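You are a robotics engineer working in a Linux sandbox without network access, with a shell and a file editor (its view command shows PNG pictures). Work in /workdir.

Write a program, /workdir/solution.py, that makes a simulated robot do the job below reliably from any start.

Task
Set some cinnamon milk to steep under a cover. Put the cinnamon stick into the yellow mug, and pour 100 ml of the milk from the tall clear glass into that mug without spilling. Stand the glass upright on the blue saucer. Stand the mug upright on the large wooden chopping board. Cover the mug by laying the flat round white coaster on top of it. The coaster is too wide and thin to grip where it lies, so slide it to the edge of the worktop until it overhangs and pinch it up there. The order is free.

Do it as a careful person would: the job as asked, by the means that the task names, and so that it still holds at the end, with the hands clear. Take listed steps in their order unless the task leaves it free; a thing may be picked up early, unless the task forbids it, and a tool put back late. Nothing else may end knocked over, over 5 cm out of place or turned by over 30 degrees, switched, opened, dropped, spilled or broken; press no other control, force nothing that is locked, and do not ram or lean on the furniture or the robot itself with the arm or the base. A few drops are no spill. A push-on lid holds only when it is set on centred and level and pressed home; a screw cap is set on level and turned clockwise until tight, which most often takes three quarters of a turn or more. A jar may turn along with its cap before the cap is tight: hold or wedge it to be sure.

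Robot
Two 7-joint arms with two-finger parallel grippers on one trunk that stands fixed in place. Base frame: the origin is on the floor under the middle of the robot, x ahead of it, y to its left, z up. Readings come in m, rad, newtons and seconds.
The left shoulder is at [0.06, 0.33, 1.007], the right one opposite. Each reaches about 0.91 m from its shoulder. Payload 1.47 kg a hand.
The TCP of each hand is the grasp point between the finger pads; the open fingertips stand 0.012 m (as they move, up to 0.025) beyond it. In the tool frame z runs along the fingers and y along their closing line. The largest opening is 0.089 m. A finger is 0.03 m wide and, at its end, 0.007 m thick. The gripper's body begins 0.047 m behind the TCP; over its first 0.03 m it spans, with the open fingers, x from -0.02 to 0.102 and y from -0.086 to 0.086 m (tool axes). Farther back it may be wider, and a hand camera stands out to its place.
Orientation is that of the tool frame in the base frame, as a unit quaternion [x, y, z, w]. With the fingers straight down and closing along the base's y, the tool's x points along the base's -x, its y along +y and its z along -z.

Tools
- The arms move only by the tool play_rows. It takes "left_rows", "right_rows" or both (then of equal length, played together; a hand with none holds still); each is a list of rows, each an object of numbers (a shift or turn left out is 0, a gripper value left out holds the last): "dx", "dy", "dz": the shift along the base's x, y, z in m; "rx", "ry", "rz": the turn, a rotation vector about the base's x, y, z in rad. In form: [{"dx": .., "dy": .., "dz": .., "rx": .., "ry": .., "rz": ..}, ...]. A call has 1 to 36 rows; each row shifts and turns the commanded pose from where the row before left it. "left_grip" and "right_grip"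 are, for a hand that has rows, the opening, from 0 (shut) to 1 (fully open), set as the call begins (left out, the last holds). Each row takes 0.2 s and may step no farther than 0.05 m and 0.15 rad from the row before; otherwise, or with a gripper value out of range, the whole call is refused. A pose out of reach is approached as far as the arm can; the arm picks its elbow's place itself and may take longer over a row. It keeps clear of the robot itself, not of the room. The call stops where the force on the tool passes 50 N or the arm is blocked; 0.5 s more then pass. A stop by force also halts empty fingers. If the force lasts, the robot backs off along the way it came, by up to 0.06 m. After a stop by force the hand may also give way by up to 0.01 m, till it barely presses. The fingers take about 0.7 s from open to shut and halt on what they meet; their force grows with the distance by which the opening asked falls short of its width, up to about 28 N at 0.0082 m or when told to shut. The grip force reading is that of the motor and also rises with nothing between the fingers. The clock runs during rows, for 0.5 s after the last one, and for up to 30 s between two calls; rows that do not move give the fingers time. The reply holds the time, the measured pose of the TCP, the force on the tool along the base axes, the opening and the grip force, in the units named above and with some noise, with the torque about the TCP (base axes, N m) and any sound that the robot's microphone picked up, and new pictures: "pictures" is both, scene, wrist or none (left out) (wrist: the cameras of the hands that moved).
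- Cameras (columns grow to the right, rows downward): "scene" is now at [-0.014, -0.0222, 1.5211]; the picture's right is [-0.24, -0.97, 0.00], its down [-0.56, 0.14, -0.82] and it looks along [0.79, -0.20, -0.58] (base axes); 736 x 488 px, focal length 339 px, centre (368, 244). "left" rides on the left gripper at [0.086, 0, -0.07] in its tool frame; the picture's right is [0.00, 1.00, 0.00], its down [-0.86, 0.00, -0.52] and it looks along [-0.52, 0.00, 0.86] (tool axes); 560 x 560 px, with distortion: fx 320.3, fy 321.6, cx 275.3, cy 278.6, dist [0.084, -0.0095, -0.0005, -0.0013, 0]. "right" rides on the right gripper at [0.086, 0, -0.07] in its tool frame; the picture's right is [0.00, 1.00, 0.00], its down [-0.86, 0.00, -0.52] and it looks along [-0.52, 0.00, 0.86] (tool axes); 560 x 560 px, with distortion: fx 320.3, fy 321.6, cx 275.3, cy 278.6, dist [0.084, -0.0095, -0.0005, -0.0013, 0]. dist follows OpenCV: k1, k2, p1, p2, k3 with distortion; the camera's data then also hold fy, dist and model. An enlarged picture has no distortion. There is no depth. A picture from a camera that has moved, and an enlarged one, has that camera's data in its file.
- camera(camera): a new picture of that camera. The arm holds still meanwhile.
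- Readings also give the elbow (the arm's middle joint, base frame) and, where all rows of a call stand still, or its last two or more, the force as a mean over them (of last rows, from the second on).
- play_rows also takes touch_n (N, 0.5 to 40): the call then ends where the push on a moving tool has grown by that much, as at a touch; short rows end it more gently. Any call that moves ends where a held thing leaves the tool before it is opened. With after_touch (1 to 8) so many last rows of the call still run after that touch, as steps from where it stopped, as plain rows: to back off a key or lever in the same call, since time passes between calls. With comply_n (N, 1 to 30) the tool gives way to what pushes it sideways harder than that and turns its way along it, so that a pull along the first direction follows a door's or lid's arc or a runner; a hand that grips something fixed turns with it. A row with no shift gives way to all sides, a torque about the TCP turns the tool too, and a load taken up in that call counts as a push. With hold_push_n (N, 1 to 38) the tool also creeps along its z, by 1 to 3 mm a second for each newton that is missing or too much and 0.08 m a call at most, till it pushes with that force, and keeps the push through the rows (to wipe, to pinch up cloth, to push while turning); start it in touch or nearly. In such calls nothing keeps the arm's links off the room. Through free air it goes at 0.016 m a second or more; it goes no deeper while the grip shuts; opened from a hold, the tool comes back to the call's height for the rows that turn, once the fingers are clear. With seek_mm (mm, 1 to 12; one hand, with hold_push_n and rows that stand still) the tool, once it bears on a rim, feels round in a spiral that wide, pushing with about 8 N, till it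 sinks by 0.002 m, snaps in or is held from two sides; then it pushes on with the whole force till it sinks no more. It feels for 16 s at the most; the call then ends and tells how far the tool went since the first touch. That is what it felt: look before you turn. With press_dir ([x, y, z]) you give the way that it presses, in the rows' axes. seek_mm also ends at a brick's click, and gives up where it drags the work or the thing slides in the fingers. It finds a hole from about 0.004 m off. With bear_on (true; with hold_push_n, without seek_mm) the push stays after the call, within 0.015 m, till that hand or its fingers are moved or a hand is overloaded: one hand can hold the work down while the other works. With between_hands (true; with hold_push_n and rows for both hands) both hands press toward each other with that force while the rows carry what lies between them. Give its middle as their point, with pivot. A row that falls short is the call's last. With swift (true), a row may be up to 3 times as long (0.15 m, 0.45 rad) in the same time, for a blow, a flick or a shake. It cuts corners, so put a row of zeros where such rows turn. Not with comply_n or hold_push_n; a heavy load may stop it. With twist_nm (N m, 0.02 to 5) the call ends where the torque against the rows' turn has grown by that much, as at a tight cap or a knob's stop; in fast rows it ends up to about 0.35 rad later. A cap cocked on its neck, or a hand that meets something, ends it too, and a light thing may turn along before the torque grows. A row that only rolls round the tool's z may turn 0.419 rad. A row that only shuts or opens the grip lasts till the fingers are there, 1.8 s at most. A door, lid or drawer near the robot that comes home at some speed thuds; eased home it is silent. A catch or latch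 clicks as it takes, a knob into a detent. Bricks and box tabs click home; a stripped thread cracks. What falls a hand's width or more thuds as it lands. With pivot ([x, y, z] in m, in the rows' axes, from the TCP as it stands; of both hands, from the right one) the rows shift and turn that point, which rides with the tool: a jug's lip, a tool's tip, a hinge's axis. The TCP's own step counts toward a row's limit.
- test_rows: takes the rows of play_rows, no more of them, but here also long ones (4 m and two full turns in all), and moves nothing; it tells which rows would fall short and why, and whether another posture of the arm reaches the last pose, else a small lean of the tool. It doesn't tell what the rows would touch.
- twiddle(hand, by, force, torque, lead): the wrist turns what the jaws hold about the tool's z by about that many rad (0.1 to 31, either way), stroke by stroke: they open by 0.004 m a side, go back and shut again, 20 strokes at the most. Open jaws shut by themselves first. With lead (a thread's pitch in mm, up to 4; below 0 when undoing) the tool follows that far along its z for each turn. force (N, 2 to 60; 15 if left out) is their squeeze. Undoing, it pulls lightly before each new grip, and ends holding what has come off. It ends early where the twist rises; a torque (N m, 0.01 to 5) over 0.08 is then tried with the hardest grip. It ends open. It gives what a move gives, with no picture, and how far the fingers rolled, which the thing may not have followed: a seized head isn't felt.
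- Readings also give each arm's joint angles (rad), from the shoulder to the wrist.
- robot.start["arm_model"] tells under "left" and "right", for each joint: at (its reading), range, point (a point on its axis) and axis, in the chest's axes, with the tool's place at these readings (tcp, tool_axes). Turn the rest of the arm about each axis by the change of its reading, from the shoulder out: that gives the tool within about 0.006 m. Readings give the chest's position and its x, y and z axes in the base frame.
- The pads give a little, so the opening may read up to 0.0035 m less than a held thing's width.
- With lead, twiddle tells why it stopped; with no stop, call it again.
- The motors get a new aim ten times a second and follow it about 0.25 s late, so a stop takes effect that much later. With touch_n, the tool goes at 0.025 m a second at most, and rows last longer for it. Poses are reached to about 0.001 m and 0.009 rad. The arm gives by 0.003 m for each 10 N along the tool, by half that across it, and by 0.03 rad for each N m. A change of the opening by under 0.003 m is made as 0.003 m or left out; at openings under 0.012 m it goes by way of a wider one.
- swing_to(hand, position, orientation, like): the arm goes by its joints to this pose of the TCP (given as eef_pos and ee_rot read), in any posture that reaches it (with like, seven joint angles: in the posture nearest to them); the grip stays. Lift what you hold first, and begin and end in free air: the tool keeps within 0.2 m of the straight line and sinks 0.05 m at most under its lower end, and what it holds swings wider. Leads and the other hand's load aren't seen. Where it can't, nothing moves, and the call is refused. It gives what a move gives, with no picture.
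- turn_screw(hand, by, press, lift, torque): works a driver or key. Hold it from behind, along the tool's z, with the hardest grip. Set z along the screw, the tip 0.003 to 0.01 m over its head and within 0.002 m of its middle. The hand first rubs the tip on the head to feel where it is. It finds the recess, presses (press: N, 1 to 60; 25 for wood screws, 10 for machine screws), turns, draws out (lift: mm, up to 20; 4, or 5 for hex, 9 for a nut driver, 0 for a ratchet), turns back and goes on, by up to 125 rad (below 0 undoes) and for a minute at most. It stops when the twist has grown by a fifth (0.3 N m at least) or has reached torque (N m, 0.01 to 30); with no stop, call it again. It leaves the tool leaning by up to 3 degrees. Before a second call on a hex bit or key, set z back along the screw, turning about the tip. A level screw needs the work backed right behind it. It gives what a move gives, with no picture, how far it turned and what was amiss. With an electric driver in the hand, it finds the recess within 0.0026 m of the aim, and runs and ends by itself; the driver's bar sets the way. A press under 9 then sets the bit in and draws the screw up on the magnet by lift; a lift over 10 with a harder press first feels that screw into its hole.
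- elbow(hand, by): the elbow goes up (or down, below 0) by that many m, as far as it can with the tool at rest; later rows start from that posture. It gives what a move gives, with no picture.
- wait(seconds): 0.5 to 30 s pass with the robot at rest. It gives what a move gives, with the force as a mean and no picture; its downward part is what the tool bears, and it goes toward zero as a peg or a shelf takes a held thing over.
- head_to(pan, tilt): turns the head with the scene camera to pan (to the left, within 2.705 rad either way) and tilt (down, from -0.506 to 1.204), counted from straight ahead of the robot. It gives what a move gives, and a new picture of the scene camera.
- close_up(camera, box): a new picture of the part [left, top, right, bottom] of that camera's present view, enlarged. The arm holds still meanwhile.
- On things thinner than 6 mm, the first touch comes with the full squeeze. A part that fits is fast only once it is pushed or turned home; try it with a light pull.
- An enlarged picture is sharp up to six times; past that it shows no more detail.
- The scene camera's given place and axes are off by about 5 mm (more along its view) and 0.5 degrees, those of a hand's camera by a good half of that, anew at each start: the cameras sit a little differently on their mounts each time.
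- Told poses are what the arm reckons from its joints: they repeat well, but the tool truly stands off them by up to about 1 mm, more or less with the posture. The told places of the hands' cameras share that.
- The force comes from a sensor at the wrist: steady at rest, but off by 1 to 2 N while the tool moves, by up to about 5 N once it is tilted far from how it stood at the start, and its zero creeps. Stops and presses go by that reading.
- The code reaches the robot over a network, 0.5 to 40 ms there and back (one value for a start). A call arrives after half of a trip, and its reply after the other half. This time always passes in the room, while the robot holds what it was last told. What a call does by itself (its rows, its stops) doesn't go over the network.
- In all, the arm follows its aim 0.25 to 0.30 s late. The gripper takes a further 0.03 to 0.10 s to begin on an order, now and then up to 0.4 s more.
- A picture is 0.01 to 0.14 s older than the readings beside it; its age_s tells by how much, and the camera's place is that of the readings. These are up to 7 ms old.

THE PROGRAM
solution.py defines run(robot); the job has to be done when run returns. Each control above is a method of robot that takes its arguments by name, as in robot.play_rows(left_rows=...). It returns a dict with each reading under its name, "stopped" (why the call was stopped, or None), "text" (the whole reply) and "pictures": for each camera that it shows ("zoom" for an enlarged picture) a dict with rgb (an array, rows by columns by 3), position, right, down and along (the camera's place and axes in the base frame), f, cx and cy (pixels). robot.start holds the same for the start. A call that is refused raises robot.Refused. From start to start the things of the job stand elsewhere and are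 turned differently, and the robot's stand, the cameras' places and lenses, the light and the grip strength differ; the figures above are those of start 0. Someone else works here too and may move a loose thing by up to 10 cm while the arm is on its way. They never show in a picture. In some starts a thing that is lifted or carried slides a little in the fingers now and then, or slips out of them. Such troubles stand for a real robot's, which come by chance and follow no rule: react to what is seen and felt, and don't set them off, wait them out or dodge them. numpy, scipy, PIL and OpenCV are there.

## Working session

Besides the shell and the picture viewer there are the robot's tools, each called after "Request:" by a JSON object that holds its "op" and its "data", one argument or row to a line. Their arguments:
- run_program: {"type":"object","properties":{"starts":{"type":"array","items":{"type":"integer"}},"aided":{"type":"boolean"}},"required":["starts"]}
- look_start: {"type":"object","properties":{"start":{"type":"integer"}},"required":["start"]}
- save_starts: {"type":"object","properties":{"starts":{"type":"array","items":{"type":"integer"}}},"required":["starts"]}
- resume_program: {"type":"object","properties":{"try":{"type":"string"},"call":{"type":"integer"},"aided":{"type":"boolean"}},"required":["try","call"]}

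Start 0 reads:
time_s: 0.0
left_eef_pos: [0.5192, 0.0498, 1.2125]
left_ee_rot: [-0.001, 1.0, 0.0, -0.001]
left_force: [0.0, 0.0, 0.0]
left_ft_torque: [0.0, 0.0, 0.0]
left_gripper_width: 0.0888
left_finger_force: 0.0
left_joint angles: [0.394, 0.553, 0.401, 0.548, -0.234, 2.066, -2.512]
left_elbow: [0.2321, 0.2358, 1.2309]
right_eef_pos: [0.2776, -0.2759, 1.2944]
right_ee_rot: [0.0, 1.0, 0.0, 0.0]
right_force: [0.0, 0.0, 0.0]
right_ft_torque: [0.0, 0.0, 0.0]
right_gripper_width: 0.0888
right_finger_force: 0.1
right_joint angles: [1.562, -0.707, -0.464, 1.456, -0.4, 2.299, -2.217]
right_elbow: [0.0819, -0.4852, 1.26]
chest position: [-0.0001, -0.0, 1.0071]
chest axes: [[1.0, 0.0, 0.0], [0.0, 1.0, 0.0], [0.0, 0.0, 1.0]]
head pan, tilt: [-0.246, 0.618]
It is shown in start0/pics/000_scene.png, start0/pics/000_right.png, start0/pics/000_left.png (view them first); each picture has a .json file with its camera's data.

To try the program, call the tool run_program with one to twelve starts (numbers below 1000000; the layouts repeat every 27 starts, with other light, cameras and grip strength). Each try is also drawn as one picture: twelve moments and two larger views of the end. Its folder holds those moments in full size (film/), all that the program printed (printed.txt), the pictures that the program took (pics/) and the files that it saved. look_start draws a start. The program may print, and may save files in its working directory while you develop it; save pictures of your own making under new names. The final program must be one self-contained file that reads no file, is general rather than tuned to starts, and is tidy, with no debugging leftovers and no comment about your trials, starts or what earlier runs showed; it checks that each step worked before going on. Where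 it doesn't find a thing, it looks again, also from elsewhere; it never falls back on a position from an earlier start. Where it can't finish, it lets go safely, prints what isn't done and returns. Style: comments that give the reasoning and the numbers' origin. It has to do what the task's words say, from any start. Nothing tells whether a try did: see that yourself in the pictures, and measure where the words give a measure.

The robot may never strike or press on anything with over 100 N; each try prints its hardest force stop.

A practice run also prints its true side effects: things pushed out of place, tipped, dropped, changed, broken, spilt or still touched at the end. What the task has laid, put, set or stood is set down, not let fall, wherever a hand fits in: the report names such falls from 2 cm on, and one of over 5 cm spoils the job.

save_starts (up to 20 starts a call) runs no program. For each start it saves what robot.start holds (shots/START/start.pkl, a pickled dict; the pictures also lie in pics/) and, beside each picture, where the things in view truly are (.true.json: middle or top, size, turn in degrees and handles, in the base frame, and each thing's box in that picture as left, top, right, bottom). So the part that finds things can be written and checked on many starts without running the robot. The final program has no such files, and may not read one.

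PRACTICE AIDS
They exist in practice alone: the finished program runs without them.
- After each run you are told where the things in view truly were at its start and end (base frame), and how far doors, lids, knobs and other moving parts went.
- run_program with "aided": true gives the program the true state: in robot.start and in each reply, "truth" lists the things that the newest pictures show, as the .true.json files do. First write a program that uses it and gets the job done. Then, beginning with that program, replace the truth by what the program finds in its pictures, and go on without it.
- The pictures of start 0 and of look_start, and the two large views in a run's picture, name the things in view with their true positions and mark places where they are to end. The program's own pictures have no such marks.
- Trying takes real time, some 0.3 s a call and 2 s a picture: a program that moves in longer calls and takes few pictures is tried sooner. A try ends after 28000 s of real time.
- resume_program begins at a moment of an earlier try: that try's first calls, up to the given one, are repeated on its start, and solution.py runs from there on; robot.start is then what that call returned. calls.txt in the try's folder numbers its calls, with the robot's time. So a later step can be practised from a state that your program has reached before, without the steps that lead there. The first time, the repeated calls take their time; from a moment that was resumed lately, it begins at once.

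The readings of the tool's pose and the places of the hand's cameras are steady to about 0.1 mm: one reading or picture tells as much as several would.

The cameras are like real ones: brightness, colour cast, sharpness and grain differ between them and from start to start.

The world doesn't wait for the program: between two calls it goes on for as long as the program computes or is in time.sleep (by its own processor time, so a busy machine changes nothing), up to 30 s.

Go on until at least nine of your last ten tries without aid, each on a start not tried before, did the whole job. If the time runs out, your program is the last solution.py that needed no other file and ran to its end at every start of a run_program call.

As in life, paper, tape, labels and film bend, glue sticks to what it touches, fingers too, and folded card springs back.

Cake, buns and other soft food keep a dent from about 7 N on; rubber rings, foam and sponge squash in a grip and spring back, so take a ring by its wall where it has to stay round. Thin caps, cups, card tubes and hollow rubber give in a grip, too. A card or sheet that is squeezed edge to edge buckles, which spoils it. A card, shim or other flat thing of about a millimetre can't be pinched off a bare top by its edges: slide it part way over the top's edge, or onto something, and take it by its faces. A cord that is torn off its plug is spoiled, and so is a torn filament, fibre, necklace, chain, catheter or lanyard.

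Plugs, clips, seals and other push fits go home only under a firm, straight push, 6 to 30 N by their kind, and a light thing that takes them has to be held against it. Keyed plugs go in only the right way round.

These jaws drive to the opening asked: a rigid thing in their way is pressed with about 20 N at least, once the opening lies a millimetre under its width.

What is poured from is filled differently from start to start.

```bash
cd /workdir; ls -laR . | head -50; cat start0/pics/*.json; nproc; free -g; python3 -V; python3 -c "import cv2, scipy, numpy; print(cv2.__version__, scipy.__version__, numpy.__version__)"
```

```text
.:
total 16
drwxr-xr-x  4 agent agent 4096 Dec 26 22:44 .
drwxr-xr-x 22 root  root  4096 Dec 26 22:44 ..
drwxr-xr-x  2 agent agent 4096 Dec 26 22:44 pics
drwxr-xr-x  3 agent agent 4096 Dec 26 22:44 start0

./pics:
total 8
drwxr-xr-x 2 agent agent 4096 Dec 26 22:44 .
drwxr-xr-x 4 agent agent 4096 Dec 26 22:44 ..

./start0:
total 12
drwxr-xr-x 3 agent agent 4096 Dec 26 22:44 .
drwxr-xr-x 4 agent agent 4096 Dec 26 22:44 ..
drwxr-xr-x 2 agent agent 4096 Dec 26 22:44 pics

./start0/pics:
total 1324
drwxr-xr-x 2 agent agent   4096 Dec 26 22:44 .
drwxr-xr-x 3 agent agent   4096 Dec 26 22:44 ..
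-rw-r--r-- 1 agent agent    274 Jan  1  1970 000_left.json
-rw-r--r-- 1 agent agent 369633 Jan  1  1970 000_left.png
-rw-r--r-- 1 agent agent    275 Jan  1  1970 000_right.json
-rw-r--r-- 1 agent agent 443539 Jan  1  1970 000_right.png
-rw-r--r-- 1 agent agent    198 Jan  1  1970 000_scene.json
-rw-r--r-- 1 agent agent 515861 Jan  1  1970 000_scene.png
{"position": [0.4328, 0.0495, 1.2828], "right": [-0.0035, 1.0, -0.0003], "down": [0.8563, 0.0032, 0.5166], "along": [0.5166, 0.0015, -0.8563], "f": 320.3, "cx": 275.3, "cy": 278.6, "fy": 321.6, "dist": [0.084, -0.0095, -0.0005, -0.0013, 0], "model": "radial", "age_s": 0.03}{"position": [0.1904, -0.2751, 1.3643], "right": [-0.0019, 1.0, 0.0004], "down": [0.8553, 0.0015, 0.5182], "along": [0.5182, 0.0013, -0.8553], "f": 320.3, "cx": 275.3, "cy": 278.6, "fy": 321.6, "dist": [0.084, -0.0095, -0.0005, -0.0013, 0], "model": "radial", "age_s": 0.049}{"position": [-0.014, -0.0222, 1.5211], "right": [-0.2442, -0.9697, 0.0], "down": [-0.5618, 0.1415, -0.8151], "along": [0.7904, -0.199, -0.5793], "f": 338.8, "cx": 368.0, "cy": 244.0, "age_s": 0.02}2
               total        used        free      shared  buff/cache   available
Mem:               3           0           3           0           0           3
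Swap:              0           0           0
Python 3.13.15
4.12.0 1.16.1 2.3.5
```

View /workdir/start0/pics/000_scene.png

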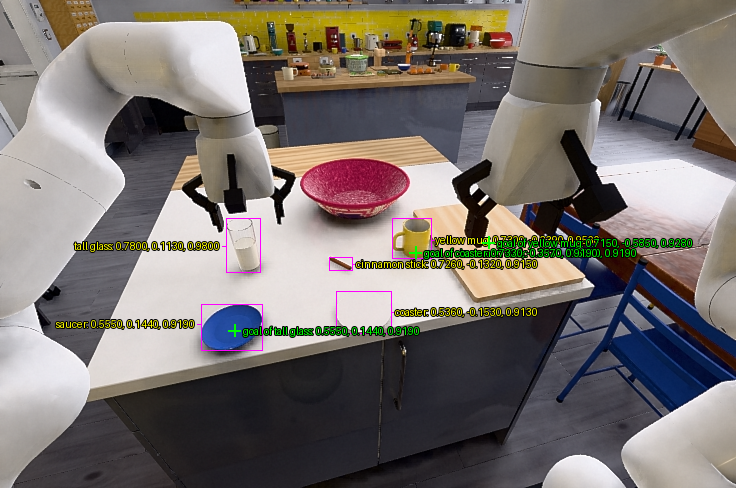

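View /workdir/start0/pics/000_right.png

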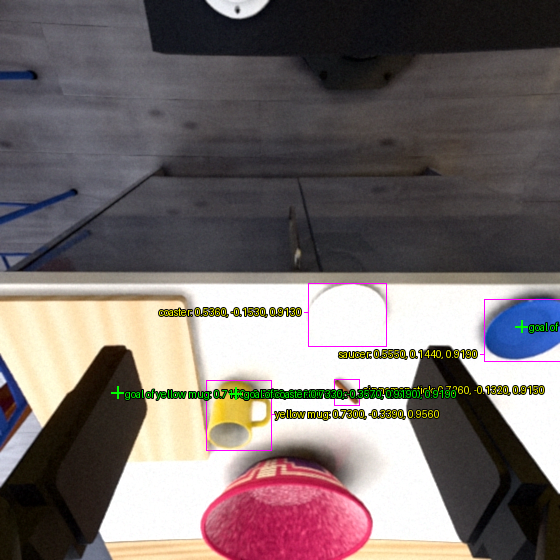

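View /workdir/start0/pics/000_left.png

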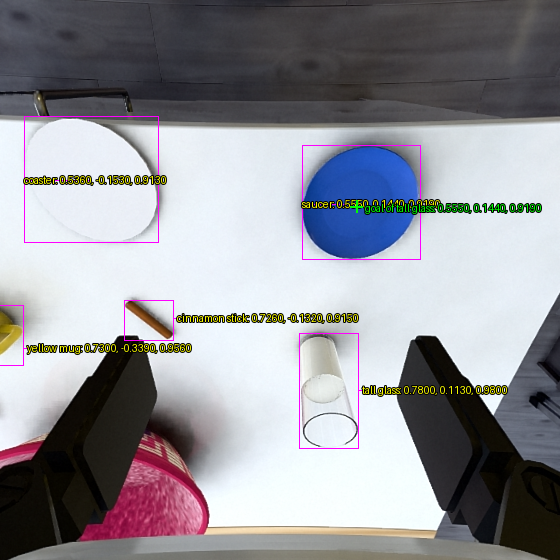

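Request:
{"op": "save_starts", "data": {
  "starts": [0,1,2,3,4,5,6,7,8,9,10,11,12,13,14,15,16,17,18,19]
}}

```text
shots/0: start.pkl, pics/000_scene.true.json, pics/000_right.true.json, pics/000_left.true.json
shots/1: start.pkl, pics/000_scene.true.json, pics/000_right.true.json, pics/000_left.true.json
shots/2: start.pkl, pics/000_scene.true.json, pics/000_right.true.json, pics/000_left.true.json
shots/3: start.pkl, pics/000_scene.true.json, pics/000_right.true.json, pics/000_left.true.json
shots/4: start.pkl, pics/000_scene.true.json, pics/000_right.true.json, pics/000_left.true.json
shots/5: start.pkl, pics/000_scene.true.json, pics/000_right.true.json, pics/000_left.true.json
shots/6: start.pkl, pics/000_scene.true.json, pics/000_right.true.json, pics/000_left.true.json
shots/7: start.pkl, pics/000_scene.true.json, pics/000_right.true.json, pics/000_left.true.json
shots/8: start.pkl, pics/000_scene.true.json, pics/000_right.true.json, pics/000_left.true.json
shots/9: start.pkl, pics/000_scene.true.json, pics/000_right.true.json, pics/000_left.true.json
shots/10: start.pkl, pics/000_scene.true.json, pics/000_right.true.json, pics/000_left.true.json
shots/11: start.pkl, pics/000_scene.true.json, pics/000_right.true.json, pics/000_left.true.json
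shots/12: start.pkl, pics/000_scene.true.json, pics/000_right.true.json, pics/000_left.true.json
shots/13: start.pkl, pics/000_scene.true.json, pics/000_right.true.json, pics/000_left.true.json
shots/14: start.pkl, pics/000_scene.true.json, pics/000_right.true.json, pics/000_left.true.json
shots/15: start.pkl, pics/000_scene.true.json, pics/000_right.true.json, pics/000_left.true.json
shots/16: start.pkl, pics/000_scene.true.json, pics/000_right.true.json, pics/000_left.true.json
shots/17: start.pkl, pics/000_scene.true.json, pics/000_right.true.json, pics/000_left.true.json
shots/18: start.pkl, pics/000_scene.true.json, pics/000_right.true.json, pics/000_left.true.json
shots/19: start.pkl, pics/000_scene.true.json, pics/000_right.true.json, pics/000_left.true.json
```

Request:
{"op": "save_starts", "data": {
  "starts": [20,21,22,23,24,25,26,27,28,29]
}}

```text
shots/20: start.pkl, pics/000_scene.true.json, pics/000_right.true.json, pics/000_left.true.json
shots/21: start.pkl, pics/000_scene.true.json, pics/000_right.true.json, pics/000_left.true.json
shots/22: start.pkl, pics/000_scene.true.json, pics/000_right.true.json, pics/000_left.true.json
shots/23: start.pkl, pics/000_scene.true.json, pics/000_right.true.json, pics/000_left.true.json
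shots/24: start.pkl, pics/000_scene.true.json, pics/000_right.true.json, pics/000_left.true.json
shots/25: start.pkl, pics/000_scene.true.json, pics/000_right.true.json, pics/000_left.true.json
shots/26: start.pkl, pics/000_scene.true.json, pics/000_right.true.json, pics/000_left.true.json
shots/27: start.pkl, pics/000_scene.true.json, pics/000_right.true.json, pics/000_left.true.json
shots/28: start.pkl, pics/000_scene.true.json, pics/000_right.true.json, pics/000_left.true.json
shots/29: start.pkl, pics/000_scene.true.json, pics/000_right.true.json, pics/000_left.true.json
```

```bash
cd /workdir; ls -la shots/0 shots/0/pics; cat shots/0/pics/000_scene.true.json; echo; python3 - <<'E'
import pickle
s=pickle.load(open('shots/0/start.pkl','rb'))
def show(d,ind=0):
    for k,v in d.items():
        if isinstance(v,dict):
            print(' '*ind+k+':'); show(v,ind+2)
        elif hasattr(v,'shape') and v.size>30: print(' '*ind+k,v.shape,v.dtype)
        else: print(' '*ind+k,repr(v))
show(s)
E
```

```text
shots/0:
total 2908
drwxr-xr-x  3 agent agent    4096 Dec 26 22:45 .
drwxr-xr-x 32 agent agent    4096 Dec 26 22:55 ..
drwxr-xr-x  2 agent agent    4096 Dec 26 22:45 pics
-rw-r--r--  1 agent agent 2964065 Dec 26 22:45 start.pkl

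shots/0/pics:
total 1380
drwxr-xr-x 2 agent agent   4096 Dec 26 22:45 .
drwxr-xr-x 3 agent agent   4096 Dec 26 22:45 ..
-rw-r--r-- 1 agent agent    274 Jan  1  1970 000_left.json
-rw-r--r-- 1 agent agent 377622 Jan  1  1970 000_left.png
-rw-r--r-- 1 agent agent   1003 Jan  1  1970 000_left.true.json
-rw-r--r-- 1 agent agent    275 Jan  1  1970 000_right.json
-rw-r--r-- 1 agent agent 468176 Jan  1  1970 000_right.png
-rw-r--r-- 1 agent agent    976 Jan  1  1970 000_right.true.json
-rw-r--r-- 1 agent agent    198 Jan  1  1970 000_scene.json
-rw-r--r-- 1 agent agent 525720 Jan  1  1970 000_scene.png
-rw-r--r-- 1 agent agent   1005 Jan  1  1970 000_scene.true.json
{"time_s": 0.0, "things": [{"name": "cinnamon stick", "centre": [0.726, -0.132, 0.915], "size": [0.08, 0.012, 0.01], "yaw": 39.0, "tilt": 0, "foot_top_z": [0.91, 0.92], "box": [329, 257, 352, 270]}, {"name": "yellow mug", "centre": [0.73, -0.339, 0.956], "size": [0.117, 0.078, 0.092], "yaw": 99.0, "tilt": 0, "foot_top_z": [0.91, 1.002], "handles": [[0.722, -0.288, 0.962]], "box": [392, 218, 431, 258]}, {"name": "tall glass", "centre": [0.78, 0.113, 0.98], "size": [0.064, 0.061, 0.14], "yaw": 17.0, "tilt": 0, "foot_top_z": [0.91, 1.05], "box": [226, 218, 260, 272]}, {"name": "saucer", "centre": [0.555, 0.144, 0.919], "size": [0.13, 0.124, 0.018], "yaw": -108.0, "tilt": 0, "foot_top_z": [0.91, 0.928], "box": [201, 304, 262, 350]}, {"name": "large chopping board", "top": [0.715, -0.585, 0.928], "size": [0.4, 0.28], "yaw": 0.0}, {"name": "coaster", "centre": [0.536, -0.153, 0.913], "size": [0.132, 0.132, 0.007], "yaw": 73.0, "tilt": 0, "foot_top_z": [0.91, 0.917], "box": [336, 291, 391, 333]}]}
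stopped None
text 'time_s: 0.0\nleft_eef_pos: [0.5192, 0.0498, 1.2125]\nleft_ee_rot: [-0.001, 1.0, 0.0, -0.001]\nleft_force: [0.0, 0.0, 0.0]\nleft_ft_torque: [0.0, 0.0, 0.0]\nleft_gripper_width: 0.0888\nleft_finger_force: 0.0\nleft_joint angles: [0.394, 0.553, 0.401, 0.548, -0.234, 2.066, -2.512]\nleft_elbow: [0.2321, 0.2358, 1.2309]\nright_eef_pos: [0.2776, -0.2759, 1.2944]\nright_ee_rot: [0.0, 1.0, 0.0, 0.0]\nright_force: [0.0, 0.0, 0.0]\nright_ft_torque: [0.0, 0.0, 0.0]\nright_gripper_width: 0.0888\nright_finger_force: 0.1\nright_joint angles: [1.562, -0.707, -0.464, 1.456, -0.4, 2.299, -2.217]\nright_elbow: [0.0819, -0.4852, 1.26]\nchest position: [-0.0001, -0.0, 1.0071]\nchest axes: [[1.0, 0.0, 0.0], [0.0, 1.0, 0.0], [0.0, 0.0, 1.0]]\nhead pan, tilt: [-0.246, 0.618]'
time_s 0.0
left_eef_pos [0.5192, 0.0498, 1.2125]
left_ee_rot [-0.001, 1.0, 0.0, -0.001]
left_force [0.0, 0.0, 0.0]
left_ft_torque [0.0, 0.0, 0.0]
left_gripper_width 0.0888
left_finger_force 0.0
left_joint angles [0.394, 0.553, 0.401, 0.548, -0.234, 2.066, -2.512]
left_elbow [0.2321, 0.2358, 1.2309]
right_eef_pos [0.2776, -0.2759, 1.2944]
right_ee_rot [0.0, 1.0, 0.0, 0.0]
right_force [0.0, 0.0, 0.0]
right_ft_torque [0.0, 0.0, 0.0]
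right_gripper_width 0.0888
right_finger_force 0.1
right_joint angles [1.562, -0.707, -0.464, 1.456, -0.4, 2.299, -2.217]
right_elbow [0.0819, -0.4852, 1.26]
chest position [-0.0001, -0.0, 1.0071]
chest axes [[1.0, 0.0, 0.0], [0.0, 1.0, 0.0], [0.0, 0.0, 1.0]]
head pan, tilt [-0.246, 0.618]
pictures:
  scene:
    position array([-0.014 , -0.0222,  1.5211])
    right array([-0.2442, -0.9697,  0.    ])
    down array([-0.5618,  0.1415, -0.8151])
    along array([ 0.7904, -0.199 , -0.5793])
    f 338.8
    cx 368.0
    cy 244.0
    age_s 0.02
    rgb (488, 736, 3) uint8
  right:
    position array([ 0.1904, -0.2751,  1.3643])
    right array([-1.9e-03,  1.0e+00,  4.0e-04])
    down array([0.8553, 0.0015, 0.5182])
    along array([ 0.5182,  0.0013, -0.8553])
    f 320.3
    cx 275.3
    cy 278.6
    fy 321.6
    dist array([ 0.084 , -0.0095, -0.0005, -0.0013,  0.    ])
    model 'radial'
    age_s 0.049
    rgb (560, 560, 3) uint8
  left:
    position array([0.4328, 0.0495, 1.2828])
    right array([-3.5e-03,  1.0e+00, -3.0e-04])
    down array([0.8563, 0.0032, 0.5166])
    along array([ 0.5166,  0.0015, -0.8563])
    f 320.3
    cx 275.3
    cy 278.6
    fy 321.6
    dist array([ 0.084 , -0.0095, -0.0005, -0.0013,  0.    ])
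    model 'radial'
    age_s 0.03
    rgb (560, 560, 3) uint8
arm_model:
  left:
    at [0.39479, 0.55362, 0.40125, 0.54786, -0.23387, 2.06595, -2.51153]
    range [[-3.05433, 3.05433], [-2.02458, 2.05949], [-3.05433, 3.05433], [-0.05236, 3.15905], [-3.05433, 3.05433], [-1.65806, 3.10669], [-3.05433, 3.05433]]
    point [[0.06, 0.33, 0.0], [0.06, 0.33, 0.0], [0.2022, 0.2708, 0.2492], [0.2323, 0.236, 0.2238], [0.458, 0.0945, 0.4525], [0.458, 0.0945, 0.4525], [0.5193, 0.0497, 0.3554]]
    axis [[0.0, 0.0, -1.0], [0.3846, 0.9231, 0.0], [-0.4853, 0.2022, -0.8506], [0.6608, 0.722, -0.2053], [-0.7125, 0.5173, -0.474], [0.5881, 0.8088, -0.0013], [0.0018, 0.0003, 1.0]]
    slides [False, False, False, False, False, False, False]
    tcp [0.519, 0.0497, 0.2056]
    tool_axes [[-1.0, -0.0013, 0.0018], [-0.0013, 1.0, -0.0003], [-0.0018, -0.0003, -1.0]]
  right:
    at [1.56224, -0.70738, -0.46391, 1.45508, -0.40003, 2.29808, -2.21709]
    range [[-3.05433, 3.05433], [-2.02458, 2.05949], [-3.05433, 3.05433], [-0.05236, 3.15905], [-3.05433, 3.05433], [-1.65806, 3.10669], [-3.05433, 3.05433]]
    point [[0.06, -0.33, 0.0], [0.06, -0.33, 0.0], [0.0584, -0.5204, 0.2227], [0.0822, -0.4849, 0.2532], [0.2317, -0.3368, 0.5343], [0.2317, -0.3368, 0.5343], [0.2775, -0.2761, 0.4373]]
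    axis [[0.0, 0.0, 1.0], [-1.0, 0.0085, 0.0], [-0.0055, -0.6498, 0.76], [-0.8913, 0.3477, 0.2908], [0.4496, 0.5963, 0.665], [-0.7984, 0.6021, -0.0001], [0.0002, 0.0002, -1.0]]
    slides [False, False, False, False, False, False, False]
    tcp [0.2775, -0.276, 0.2875]
    tool_axes [[-1.0, -0.0001, -0.0002], [-0.0001, 1.0, 0.0002], [0.0002, 0.0002, -1.0]]
```

```bash
cd /workdir; python3 - <<'E'
import pickle,json,numpy as np
for i in range(30):
    T={}
    for c in ['scene','left','right']:
        for t in json.load(open(f'shots/{i}/pics/000_{c}.true.json'))['things']:
            T.setdefault(t['name'],t)
    s=pickle.load(open(f'shots/{i}/start.pkl','rb'))
    print(i,'L',s['left_eef_pos'],'R',s['right_eef_pos'],'head',s['head pan, tilt'],s['chest position'])
    for n,t in sorted(T.items()):
        print('    ',n,t.get('centre',t.get('top')),t['size'],t['yaw'],t.get('foot_top_z',''),t.get('handles',''))
E
```

```text
0 L [0.5192, 0.0498, 1.2125] R [0.2776, -0.2759, 1.2944] head [-0.246, 0.618] [-0.0001, -0.0, 1.0071]
     cinnamon stick [0.726, -0.132, 0.915] [0.08, 0.012, 0.01] 39.0 [0.91, 0.92] 
     coaster [0.536, -0.153, 0.913] [0.132, 0.132, 0.007] 73.0 [0.91, 0.917] 
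     large chopping board [0.715, -0.585, 0.928] [0.4, 0.28] 0.0  
     saucer [0.555, 0.144, 0.919] [0.13, 0.124, 0.018] -108.0 [0.91, 0.928] 
     tall glass [0.78, 0.113, 0.98] [0.064, 0.061, 0.14] 17.0 [0.91, 1.05] 
     yellow mug [0.73, -0.339, 0.956] [0.117, 0.078, 0.092] 99.0 [0.91, 1.002] [[0.722, -0.288, 0.962]]
1 L [0.2727, 0.2808, 1.2963] R [0.3185, -0.0358, 1.213] head [0.38, 0.848] [-0.0001, 0.0002, 1.0069]
     cinnamon stick [0.564, 0.344, 0.915] [0.08, 0.012, 0.01] 24.0 [0.91, 0.92] 
     coaster [0.59, 0.194, 0.913] [0.132, 0.132, 0.007] -78.0 [0.91, 0.917] 
     large chopping board [0.715, -0.085, 0.928] [0.4, 0.28] 0.0  
     saucer [0.544, 0.568, 0.919] [0.13, 0.124, 0.018] -177.0 [0.91, 0.928] 
     tall glass [0.712, 0.396, 0.98] [0.064, 0.061, 0.14] 106.0 [0.91, 1.05] 
     yellow mug [0.732, 0.154, 0.956] [0.117, 0.078, 0.092] 84.0 [0.91, 1.002] [[0.737, 0.205, 0.962]]
2 L [0.3292, 0.2111, 1.2494] R [0.3187, -0.0337, 1.2424] head [0.005, 0.691] [0.0, 0.0, 1.0069]
     cinnamon stick [0.746, 0.281, 0.915] [0.08, 0.012, 0.01] -75.0 [0.91, 0.92] 
     coaster [0.602, 0.123, 0.913] [0.132, 0.132, 0.007] 85.0 [0.91, 0.917] 
     large chopping board [0.715, -0.135, 0.928] [0.4, 0.28] 0.0  
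     saucer [0.641, 0.365, 0.919] [0.13, 0.124, 0.018] 89.0 [0.91, 0.928] 
     tall glass [0.697, 0.536, 0.98] [0.064, 0.061, 0.14] 164.0 [0.91, 1.05] 
     yellow mug [0.779, 0.15, 0.956] [0.117, 0.078, 0.092] 0.0 [0.91, 1.002] [[0.83, 0.15, 0.962]]
3 L [0.2319, 0.2214, 1.3412] R [0.3211, 0.0058, 1.2123] head [0.244, 0.602] [0.0, 0.0001, 1.0071]
     cinnamon stick [0.532, 0.188, 0.915] [0.08, 0.012, 0.01] -111.0 [0.91, 0.92] 
     coaster [0.638, 0.257, 0.913] [0.132, 0.132, 0.007] 89.0 [0.91, 0.917] 
     large chopping board [0.715, -0.035, 0.928] [0.4, 0.28] 0.0  
     saucer [0.533, 0.497, 0.919] [0.13, 0.124, 0.018] -92.0 [0.91, 0.928] 
     tall glass [0.713, 0.637, 0.98] [0.064, 0.061, 0.14] -170.0 [0.91, 1.05] 
     yellow mug [0.779, 0.25, 0.956] [0.117, 0.078, 0.092] 0.0 [0.91, 1.002] [[0.83, 0.25, 0.962]]
4 L [0.306, 0.2442, 1.2715] R [0.3194, -0.0194, 1.213] head [0.22, 0.548] [-0.0, -0.0, 1.007]
     cinnamon stick [0.634, 0.536, 0.915] [0.08, 0.012, 0.01] -120.0 [0.91, 0.92] 
     coaster [0.598, 0.181, 0.913] [0.132, 0.132, 0.007] 14.0 [0.91, 0.917] 
     large chopping board [0.715, -0.085, 0.928] [0.4, 0.28] 0.0  
     saucer [0.57, 0.372, 0.919] [0.13, 0.124, 0.018] 18.0 [0.91, 0.928] 
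     tall glass [0.709, 0.318, 0.98] [0.064, 0.061, 0.14] -64.0 [0.91, 1.05] 
     yellow mug [0.779, 0.2, 0.956] [0.117, 0.078, 0.092] 0.0 [0.91, 1.002] [[0.83, 0.2, 0.962]]
5 L [0.2623, 0.2916, 1.2906] R [0.3178, 0.0377, 1.2125] head [0.539, 0.782] [-0.0001, 0.0, 1.0069]
     cinnamon stick [0.54, 0.47, 0.915] [0.08, 0.012, 0.01] -61.0 [0.91, 0.92] 
     coaster [0.622, 0.198, 0.913] [0.132, 0.132, 0.007] 45.0 [0.91, 0.917] 
     large chopping board [0.919, 0.092, 0.928] [0.4, 0.28] 45.0  
     saucer [0.29, 0.475, 0.919] [0.13, 0.124, 0.018] 177.0 [0.91, 0.928] 
     tall glass [0.569, 0.67, 0.98] [0.064, 0.061, 0.14] -107.0 [0.91, 1.05] 
     yellow mug [0.74, 0.268, 0.956] [0.117, 0.078, 0.092] -51.0 [0.91, 1.002] [[0.773, 0.228, 0.962]]
6 L [0.3201, -0.0284, 1.2127] R [0.2571, -0.2952, 1.3017] head [-0.585, 0.815] [0.0, 0.0001, 1.0069]
     cinnamon stick [0.711, -0.286, 0.915] [0.08, 0.012, 0.01] -69.0 [0.91, 0.92] 
     coaster [0.568, -0.231, 0.913] [0.132, 0.132, 0.007] -56.0 [0.91, 0.917] 
     large chopping board [0.446, -0.566, 0.928] [0.4, 0.28] -45.0  
     saucer [0.755, -0.172, 0.919] [0.13, 0.124, 0.018] -124.0 [0.91, 0.928] 
     tall glass [0.814, -0.016, 0.98] [0.064, 0.061, 0.14] -87.0 [0.91, 1.05] 
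     yellow mug [0.692, -0.409, 0.956] [0.117, 0.078, 0.092] -45.0 [0.91, 1.002] [[0.728, -0.445, 0.962]]
7 L [0.2838, 0.27, 1.2596] R [0.3199, -0.0222, 1.2678] head [0.141, 0.77] [-0.0001, -0.0001, 1.007]
     cinnamon stick [0.503, 0.344, 0.915] [0.08, 0.012, 0.01] -55.0 [0.91, 0.92] 
     coaster [0.554, 0.184, 0.913] [0.132, 0.132, 0.007] 144.0 [0.91, 0.917] 
     large chopping board [0.715, -0.085, 0.928] [0.4, 0.28] 0.0  
     saucer [0.58, 0.502, 0.919] [0.13, 0.124, 0.018] 3.0 [0.91, 0.928] 
     tall glass [0.737, 0.464, 0.98] [0.064, 0.061, 0.14] 88.0 [0.91, 1.05] 
     yellow mug [0.779, 0.2, 0.956] [0.117, 0.078, 0.092] 0.0 [0.91, 1.002] [[0.83, 0.2, 0.962]]
8 L [0.2552, 0.2968, 1.287] R [0.3385, -0.4232, 1.2132] head [0.302, 0.826] [-0.0001, -0.0001, 1.0069]
     cinnamon stick [0.689, 0.166, 0.915] [0.08, 0.012, 0.01] 107.0 [0.91, 0.92] 
     coaster [0.582, 0.248, 0.913] [0.132, 0.132, 0.007] -96.0 [0.91, 0.917] 
     large chopping board [0.715, -0.085, 0.928] [0.4, 0.28] 0.0  
     saucer [0.547, 0.577, 0.919] [0.13, 0.124, 0.018] 136.0 [0.91, 0.928] 
     tall glass [0.709, 0.621, 0.98] [0.064, 0.061, 0.14] -25.0 [0.91, 1.05] 
     yellow mug [0.713, 0.329, 0.956] [0.117, 0.078, 0.092] 87.0 [0.91, 1.002] [[0.716, 0.38, 0.962]]
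9 L [0.2975, 0.255, 1.2634] R [0.3189, -0.0299, 1.2131] head [0.211, 0.805] [-0.0003, 0.0001, 1.0069]
     cinnamon stick [0.654, 0.327, 0.915] [0.08, 0.012, 0.01] 146.0 [0.91, 0.92] 
     coaster [0.559, 0.194, 0.913] [0.132, 0.132, 0.007] 148.0 [0.91, 0.917] 
     large chopping board [0.715, -0.085, 0.928] [0.4, 0.28] 0.0  
     saucer [0.672, 0.613, 0.919] [0.13, 0.124, 0.018] -152.0 [0.91, 0.928] 
     tall glass [0.63, 0.449, 0.98] [0.064, 0.061, 0.14] 127.0 [0.91, 1.05] 
     yellow mug [0.779, 0.2, 0.956] [0.117, 0.078, 0.092] 0.0 [0.91, 1.002] [[0.83, 0.2, 0.962]]
10 L [0.2742, 0.2787, 1.2597] R [0.3175, 0.0445, 1.2134] head [0.511, 0.848] [0.0, -0.0002, 1.007]
     cinnamon stick [0.635, 0.372, 0.915] [0.08, 0.012, 0.01] 96.0 [0.91, 0.92] 
     coaster [0.614, 0.185, 0.913] [0.132, 0.132, 0.007] 49.0 [0.91, 0.917] 
     large chopping board [0.919, 0.092, 0.928] [0.4, 0.28] 45.0  
     saucer [0.323, 0.462, 0.919] [0.13, 0.124, 0.018] -65.0 [0.91, 0.928] 
     tall glass [0.559, 0.665, 0.98] [0.064, 0.061, 0.14] -82.0 [0.91, 1.05] 
     yellow mug [0.763, 0.338, 0.956] [0.117, 0.078, 0.092] 45.0 [0.91, 1.002] [[0.799, 0.375, 0.962]]
11 L [0.2814, 0.2726, 1.2886] R [0.3195, 0.0098, 1.2129] head [0.403, 0.677] [0.0001, -0.0001, 1.007]
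     cinnamon stick [0.586, 0.539, 0.915] [0.08, 0.012, 0.01] -116.0 [0.91, 0.92] 
     coaster [0.631, 0.193, 0.913] [0.132, 0.132, 0.007] 82.0 [0.91, 0.917] 
     large chopping board [0.715, -0.085, 0.928] [0.4, 0.28] 0.0  
     saucer [0.531, 0.359, 0.919] [0.13, 0.124, 0.018] -2.0 [0.91, 0.928] 
     tall glass [0.686, 0.559, 0.98] [0.064, 0.061, 0.14] 54.0 [0.91, 1.05] 
     yellow mug [0.779, 0.2, 0.956] [0.117, 0.078, 0.092] 0.0 [0.91, 1.002] [[0.83, 0.2, 0.962]]
12 L [0.2651, 0.288, 1.2619] R [0.3157, 0.0547, 1.2127] head [0.415, 0.806] [-0.0, -0.0, 1.0068]
     cinnamon stick [0.521, 0.458, 0.915] [0.08, 0.012, 0.01] 104.0 [0.91, 0.92] 
     coaster [0.639, 0.168, 0.913] [0.132, 0.132, 0.007] 33.0 [0.91, 0.917] 
     large chopping board [0.919, 0.092, 0.928] [0.4, 0.28] 45.0  
     saucer [0.327, 0.476, 0.919] [0.13, 0.124, 0.018] -159.0 [0.91, 0.928] 
     tall glass [0.465, 0.608, 0.98] [0.064, 0.061, 0.14] 101.0 [0.91, 1.05] 
     yellow mug [0.763, 0.338, 0.956] [0.117, 0.078, 0.092] 45.0 [0.91, 1.002] [[0.799, 0.375, 0.962]]
13 L [0.2479, 0.2026, 1.331] R [0.3181, -0.0403, 1.2692] head [0.213, 0.555] [-0.0, -0.0002, 1.0071]
     cinnamon stick [0.681, 0.236, 0.915] [0.08, 0.012, 0.01] -73.0 [0.91, 0.92] 
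     coaster [0.56, 0.182, 0.913] [0.132, 0.132, 0.007] -74.0 [0.91, 0.917] 
     large chopping board [0.715, -0.085, 0.928] [0.4, 0.28] 0.0  
     saucer [0.536, 0.549, 0.919] [0.13, 0.124, 0.018] -63.0 [0.91, 0.928] 
     tall glass [0.715, 0.612, 0.98] [0.064, 0.061, 0.14] -10.0 [0.91, 1.05] 
     yellow mug [0.779, 0.2, 0.956] [0.117, 0.078, 0.092] 0.0 [0.91, 1.002] [[0.83, 0.2, 0.962]]
14 L [0.2089, 0.2429, 1.3226] R [0.3202, 0.0142, 1.2132] head [0.316, 0.845] [-0.0001, 0.0, 1.0072]
     cinnamon stick [0.551, 0.562, 0.915] [0.08, 0.012, 0.01] -6.0 [0.91, 0.92] 
     coaster [0.62, 0.255, 0.913] [0.132, 0.132, 0.007] 164.0 [0.91, 0.917] 
     large chopping board [0.715, -0.035, 0.928] [0.4, 0.28] 0.0  
     saucer [0.601, 0.683, 0.919] [0.13, 0.124, 0.018] 17.0 [0.91, 0.928] 
     tall glass [0.709, 0.491, 0.98] [0.064, 0.061, 0.14] -23.0 [0.91, 1.05] 
     yellow mug [0.779, 0.25, 0.956] [0.117, 0.078, 0.092] 0.0 [0.91, 1.002] [[0.83, 0.25, 0.962]]
15 L [0.2765, 0.2774, 1.3018] R [0.3203, -0.005, 1.2333] head [0.183, 0.749] [-0.0002, 0.0001, 1.007]
     cinnamon stick [0.737, 0.481, 0.915] [0.08, 0.012, 0.01] -139.0 [0.91, 0.92] 
     coaster [0.53, 0.237, 0.913] [0.132, 0.132, 0.007] -79.0 [0.91, 0.917] 
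     large chopping board [0.715, -0.035, 0.928] [0.4, 0.28] 0.0  
     saucer [0.576, 0.442, 0.919] [0.13, 0.124, 0.018] 69.0 [0.91, 0.928] 
     tall glass [0.66, 0.592, 0.98] [0.064, 0.061, 0.14] -92.0 [0.91, 1.05] 
     yellow mug [0.724, 0.273, 0.956] [0.117, 0.078, 0.092] 73.0 [0.91, 1.002] [[0.739, 0.322, 0.962]]
16 L [0.2613, 0.2921, 1.2866] R [0.3191, 0.0138, 1.2447] head [0.394, 0.592] [0.0001, -0.0001, 1.0069]
     cinnamon stick [0.736, 0.354, 0.915] [0.08, 0.012, 0.01] 6.0 [0.91, 0.92] 
     coaster [0.539, 0.23, 0.913] [0.132, 0.132, 0.007] 15.0 [0.91, 0.917] 
     large chopping board [0.715, -0.035, 0.928] [0.4, 0.28] 0.0  
     saucer [0.676, 0.643, 0.919] [0.13, 0.124, 0.018] -163.0 [0.91, 0.928] 
     tall glass [0.596, 0.473, 0.98] [0.064, 0.061, 0.14] 102.0 [0.91, 1.05] 
     yellow mug [0.779, 0.25, 0.956] [0.117, 0.078, 0.092] 0.0 [0.91, 1.002] [[0.83, 0.25, 0.962]]
17 L [0.3858, 0.512, 1.2435] R [0.387, 0.061, 1.2127] head [0.494, 0.635] [-0.0001, -0.0, 1.0069]
     cinnamon stick [0.55, 0.416, 0.915] [0.08, 0.012, 0.01] 147.0 [0.91, 0.92] 
     coaster [0.596, 0.21, 0.913] [0.132, 0.132, 0.007] -73.0 [0.91, 0.917] 
     large chopping board [0.919, 0.092, 0.928] [0.4, 0.28] 45.0  
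     saucer [0.39, 0.377, 0.919] [0.13, 0.124, 0.018] -46.0 [0.91, 0.928] 
     tall glass [0.521, 0.665, 0.98] [0.064, 0.061, 0.14] 120.0 [0.91, 1.05] 
     yellow mug [0.763, 0.338, 0.956] [0.117, 0.078, 0.092] 45.0 [0.91, 1.002] [[0.799, 0.375, 0.962]]
18 L [0.3887, 0.0461, 1.2781] R [0.2674, -0.2858, 1.2343] head [-0.342, 0.808] [0.0, 0.0001, 1.0071]
     cinnamon stick [0.724, -0.02, 0.915] [0.08, 0.012, 0.01] -152.0 [0.91, 0.92] 
     coaster [0.582, -0.274, 0.913] [0.132, 0.132, 0.007] 6.0 [0.91, 0.917] 
     saucer [0.56, -0.009, 0.919] [0.13, 0.124, 0.018] 117.0 [0.91, 0.928] 
     tall glass [0.713, -0.16, 0.98] [0.064, 0.061, 0.14] 20.0 [0.91, 1.05] 
     yellow mug [0.73, -0.331, 0.956] [0.117, 0.078, 0.092] -81.0 [0.91, 1.002] [[0.738, -0.382, 0.962]]
19 L [0.2514, 0.2999, 1.3086] R [0.318, 0.0347, 1.2128] head [0.176, 0.574] [-0.0, -0.0, 1.0069]
     cinnamon stick [0.677, 0.446, 0.915] [0.08, 0.012, 0.01] -91.0 [0.91, 0.92] 
     coaster [0.553, 0.232, 0.913] [0.132, 0.132, 0.007] -152.0 [0.91, 0.917] 
     large chopping board [0.715, -0.035, 0.928] [0.4, 0.28] 0.0  
     saucer [0.614, 0.627, 0.919] [0.13, 0.124, 0.018] -109.0 [0.91, 0.928] 
     tall glass [0.617, 0.465, 0.98] [0.064, 0.061, 0.14] -112.0 [0.91, 1.05] 
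     yellow mug [0.726, 0.274, 0.956] [0.117, 0.078, 0.092] -103.0 [0.91, 1.002] [[0.714, 0.224, 0.962]]
20 L [0.288, 0.2653, 1.264] R [0.3188, -0.0313, 1.2659] head [0.415, 0.778] [0.0001, 0.0, 1.0071]
     cinnamon stick [0.56, 0.326, 0.915] [0.08, 0.012, 0.01] -172.0 [0.91, 0.92] 
     coaster [0.613, 0.187, 0.913] [0.132, 0.132, 0.007] -144.0 [0.91, 0.917] 
     large chopping board [0.715, -0.085, 0.928] [0.4, 0.28] 0.0  
     saucer [0.555, 0.484, 0.919] [0.13, 0.124, 0.018] -51.0 [0.91, 0.928] 
     tall glass [0.696, 0.549, 0.98] [0.064, 0.061, 0.14] -180.0 [0.91, 1.05] 
     yellow mug [0.779, 0.2, 0.956] [0.117, 0.078, 0.092] 0.0 [0.91, 1.002] [[0.83, 0.2, 0.962]]
21 L [0.4603, 0.0501, 1.2575] R [0.3596, -0.3614, 1.2433] head [-0.449, 0.801] [-0.0003, -0.0001, 1.007]
     cinnamon stick [0.535, -0.081, 0.915] [0.08, 0.012, 0.01] -32.0 [0.91, 0.92] 
     coaster [0.601, -0.281, 0.913] [0.132, 0.132, 0.007] -120.0 [0.91, 0.917] 
     large chopping board [0.715, -0.585, 0.928] [0.4, 0.28] 0.0  
     saucer [0.701, 0.116, 0.919] [0.13, 0.124, 0.018] 94.0 [0.91, 0.928] 
     tall glass [0.631, -0.097, 0.98] [0.064, 0.061, 0.14] -19.0 [0.91, 1.05] 
     yellow mug [0.779, -0.3, 0.956] [0.117, 0.078, 0.092] 0.0 [0.91, 1.002] [[0.83, -0.3, 0.962]]
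22 L [0.2598, 0.2929, 1.2805] R [0.319, 0.0291, 1.2128] head [0.284, 0.592] [-0.0, 0.0, 1.0069]
     cinnamon stick [0.507, 0.486, 0.915] [0.08, 0.012, 0.01] -163.0 [0.91, 0.92] 
     coaster [0.566, 0.226, 0.913] [0.132, 0.132, 0.007] -71.0 [0.91, 0.917] 
     large chopping board [0.715, -0.035, 0.928] [0.4, 0.28] 0.0  
     saucer [0.675, 0.48, 0.919] [0.13, 0.124, 0.018] -156.0 [0.91, 0.928] 
     tall glass [0.661, 0.624, 0.98] [0.064, 0.061, 0.14] -150.0 [0.91, 1.05] 
     yellow mug [0.779, 0.25, 0.956] [0.117, 0.078, 0.092] 0.0 [0.91, 1.002] [[0.83, 0.25, 0.962]]
23 L [0.3207, 0.0068, 1.2457] R [0.3094, -0.2406, 1.2548] head [-0.302, 0.574] [0.0, -0.0001, 1.0071]
     cinnamon stick [0.662, -0.195, 0.915] [0.08, 0.012, 0.01] 4.0 [0.91, 0.92] 
     coaster [0.526, -0.297, 0.913] [0.132, 0.132, 0.007] -174.0 [0.91, 0.917] 
     large chopping board [0.715, -0.585, 0.928] [0.4, 0.28] 0.0  
     saucer [0.631, 0.138, 0.919] [0.13, 0.124, 0.018] -149.0 [0.91, 0.928] 
     tall glass [0.565, 0.0, 0.98] [0.064, 0.061, 0.14] 101.0 [0.91, 1.05] 
     yellow mug [0.779, -0.3, 0.956] [0.117, 0.078, 0.092] 0.0 [0.91, 1.002] [[0.83, -0.3, 0.962]]
24 L [0.2302, 0.2228, 1.3403] R [0.319, -0.0283, 1.2122] head [0.269, 0.602] [-0.0001, 0.0001, 1.007]
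     cinnamon stick [0.566, 0.253, 0.915] [0.08, 0.012, 0.01] 2.0 [0.91, 0.92] 
     coaster [0.557, 0.139, 0.913] [0.132, 0.132, 0.007] -10.0 [0.91, 0.917] 
     large chopping board [0.715, -0.135, 0.928] [0.4, 0.28] 0.0  
     saucer [0.557, 0.421, 0.919] [0.13, 0.124, 0.018] -131.0 [0.91, 0.928] 
     tall glass [0.733, 0.456, 0.98] [0.064, 0.061, 0.14] 118.0 [0.91, 1.05] 
     yellow mug [0.711, 0.154, 0.956] [0.117, 0.078, 0.092] 88.0 [0.91, 1.002] [[0.712, 0.205, 0.962]]
25 L [0.2666, 0.2858, 1.2971] R [0.3183, -0.0344, 1.2132] head [0.054, 0.632] [-0.0, -0.0001, 1.0071]
     cinnamon stick [0.609, 0.313, 0.915] [0.08, 0.012, 0.01] 140.0 [0.91, 0.92] 
     coaster [0.545, 0.197, 0.913] [0.132, 0.132, 0.007] 90.0 [0.91, 0.917] 
     large chopping board [0.715, -0.085, 0.928] [0.4, 0.28] 0.0  
     saucer [0.642, 0.522, 0.919] [0.13, 0.124, 0.018] 117.0 [0.91, 0.928] 
     tall glass [0.718, 0.375, 0.98] [0.064, 0.061, 0.14] -118.0 [0.91, 1.05] 
     yellow mug [0.779, 0.2, 0.956] [0.117, 0.078, 0.092] 0.0 [0.91, 1.002] [[0.83, 0.2, 0.962]]
26 L [0.2643, 0.2889, 1.2763] R [0.3202, 0.0015, 1.2337] head [0.454, 0.735] [0.0001, 0.0002, 1.0071]
     cinnamon stick [0.488, 0.246, 0.915] [0.08, 0.012, 0.01] 21.0 [0.91, 0.92] 
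     coaster [0.618, 0.174, 0.913] [0.132, 0.132, 0.007] -16.0 [0.91, 0.917] 
     large chopping board [0.919, 0.092, 0.928] [0.4, 0.28] 45.0  
     saucer [0.431, 0.361, 0.919] [0.13, 0.124, 0.018] -47.0 [0.91, 0.928] 
     tall glass [0.557, 0.672, 0.98] [0.064, 0.061, 0.14] 44.0 [0.91, 1.05] 
     yellow mug [0.708, 0.327, 0.956] [0.117, 0.078, 0.092] -45.0 [0.91, 1.002] [[0.745, 0.29, 0.962]]
27 L [0.4611, 0.0365, 1.2472] R [0.246, -0.2054, 1.3208] head [-0.192, 0.834] [0.0, 0.0, 1.0071]
     cinnamon stick [0.726, -0.132, 0.915] [0.08, 0.012, 0.01] 39.0 [0.91, 0.92] 
     coaster [0.536, -0.153, 0.913] [0.132, 0.132, 0.007] 73.0 [0.91, 0.917] 
     large chopping board [0.715, -0.585, 0.928] [0.4, 0.28] 0.0  
     saucer [0.555, 0.144, 0.919] [0.13, 0.124, 0.018] -108.0 [0.91, 0.928] 
     tall glass [0.78, 0.113, 0.98] [0.064, 0.061, 0.14] 17.0 [0.91, 1.05] 
     yellow mug [0.73, -0.339, 0.956] [0.117, 0.078, 0.092] 99.0 [0.91, 1.002] [[0.722, -0.288, 0.962]]
28 L [0.2344, 0.2183, 1.3099] R [0.3202, -0.0194, 1.2597] head [0.194, 0.834] [-0.0, 0.0002, 1.007]
     cinnamon stick [0.564, 0.344, 0.915] [0.08, 0.012, 0.01] 24.0 [0.91, 0.92] 
     coaster [0.59, 0.194, 0.913] [0.132, 0.132, 0.007] -78.0 [0.91, 0.917] 
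     large chopping board [0.715, -0.085, 0.928] [0.4, 0.28] 0.0  
     saucer [0.544, 0.568, 0.919] [0.13, 0.124, 0.018] -177.0 [0.91, 0.928] 
     tall glass [0.712, 0.396, 0.98] [0.064, 0.061, 0.14] 106.0 [0.91, 1.05] 
     yellow mug [0.732, 0.154, 0.956] [0.117, 0.078, 0.092] 84.0 [0.91, 1.002] [[0.737, 0.205, 0.962]]
29 L [0.3007, 0.2508, 1.2464] R [0.317, -0.0449, 1.2893] head [0.237, 0.592] [0.0001, 0.0, 1.0073]
     cinnamon stick [0.746, 0.281, 0.915] [0.08, 0.012, 0.01] -75.0 [0.91, 0.92] 
     coaster [0.602, 0.123, 0.913] [0.132, 0.132, 0.007] 85.0 [0.91, 0.917] 
     large chopping board [0.715, -0.135, 0.928] [0.4, 0.28] 0.0  
     saucer [0.641, 0.365, 0.919] [0.13, 0.124, 0.018] 89.0 [0.91, 0.928] 
     tall glass [0.697, 0.536, 0.98] [0.064, 0.061, 0.14] 164.0 [0.91, 1.05] 
     yellow mug [0.779, 0.15, 0.956] [0.117, 0.078, 0.092] 0.0 [0.91, 1.002] [[0.83, 0.15, 0.962]]
```

```bash
cd /workdir; mkdir -p v; python3 - <<'E'
import cv2,numpy as np
for k in range(3):
    ims=[]
    for i in range(k*9,k*9+9):
        im=cv2.imread(f'shots/{i}/pics/000_scene.png')
        im=cv2.resize(im,(640,424))
        cv2.putText(im,str(i),(10,30),0,1,(0,0,255),2)
        ims.append(im)
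    cv2.imwrite(f'v/m{k}.png',np.vstack([np.hstack(ims[j*3:j*3+3]) for j in range(3)]))
E
```

```text
(no output)
```

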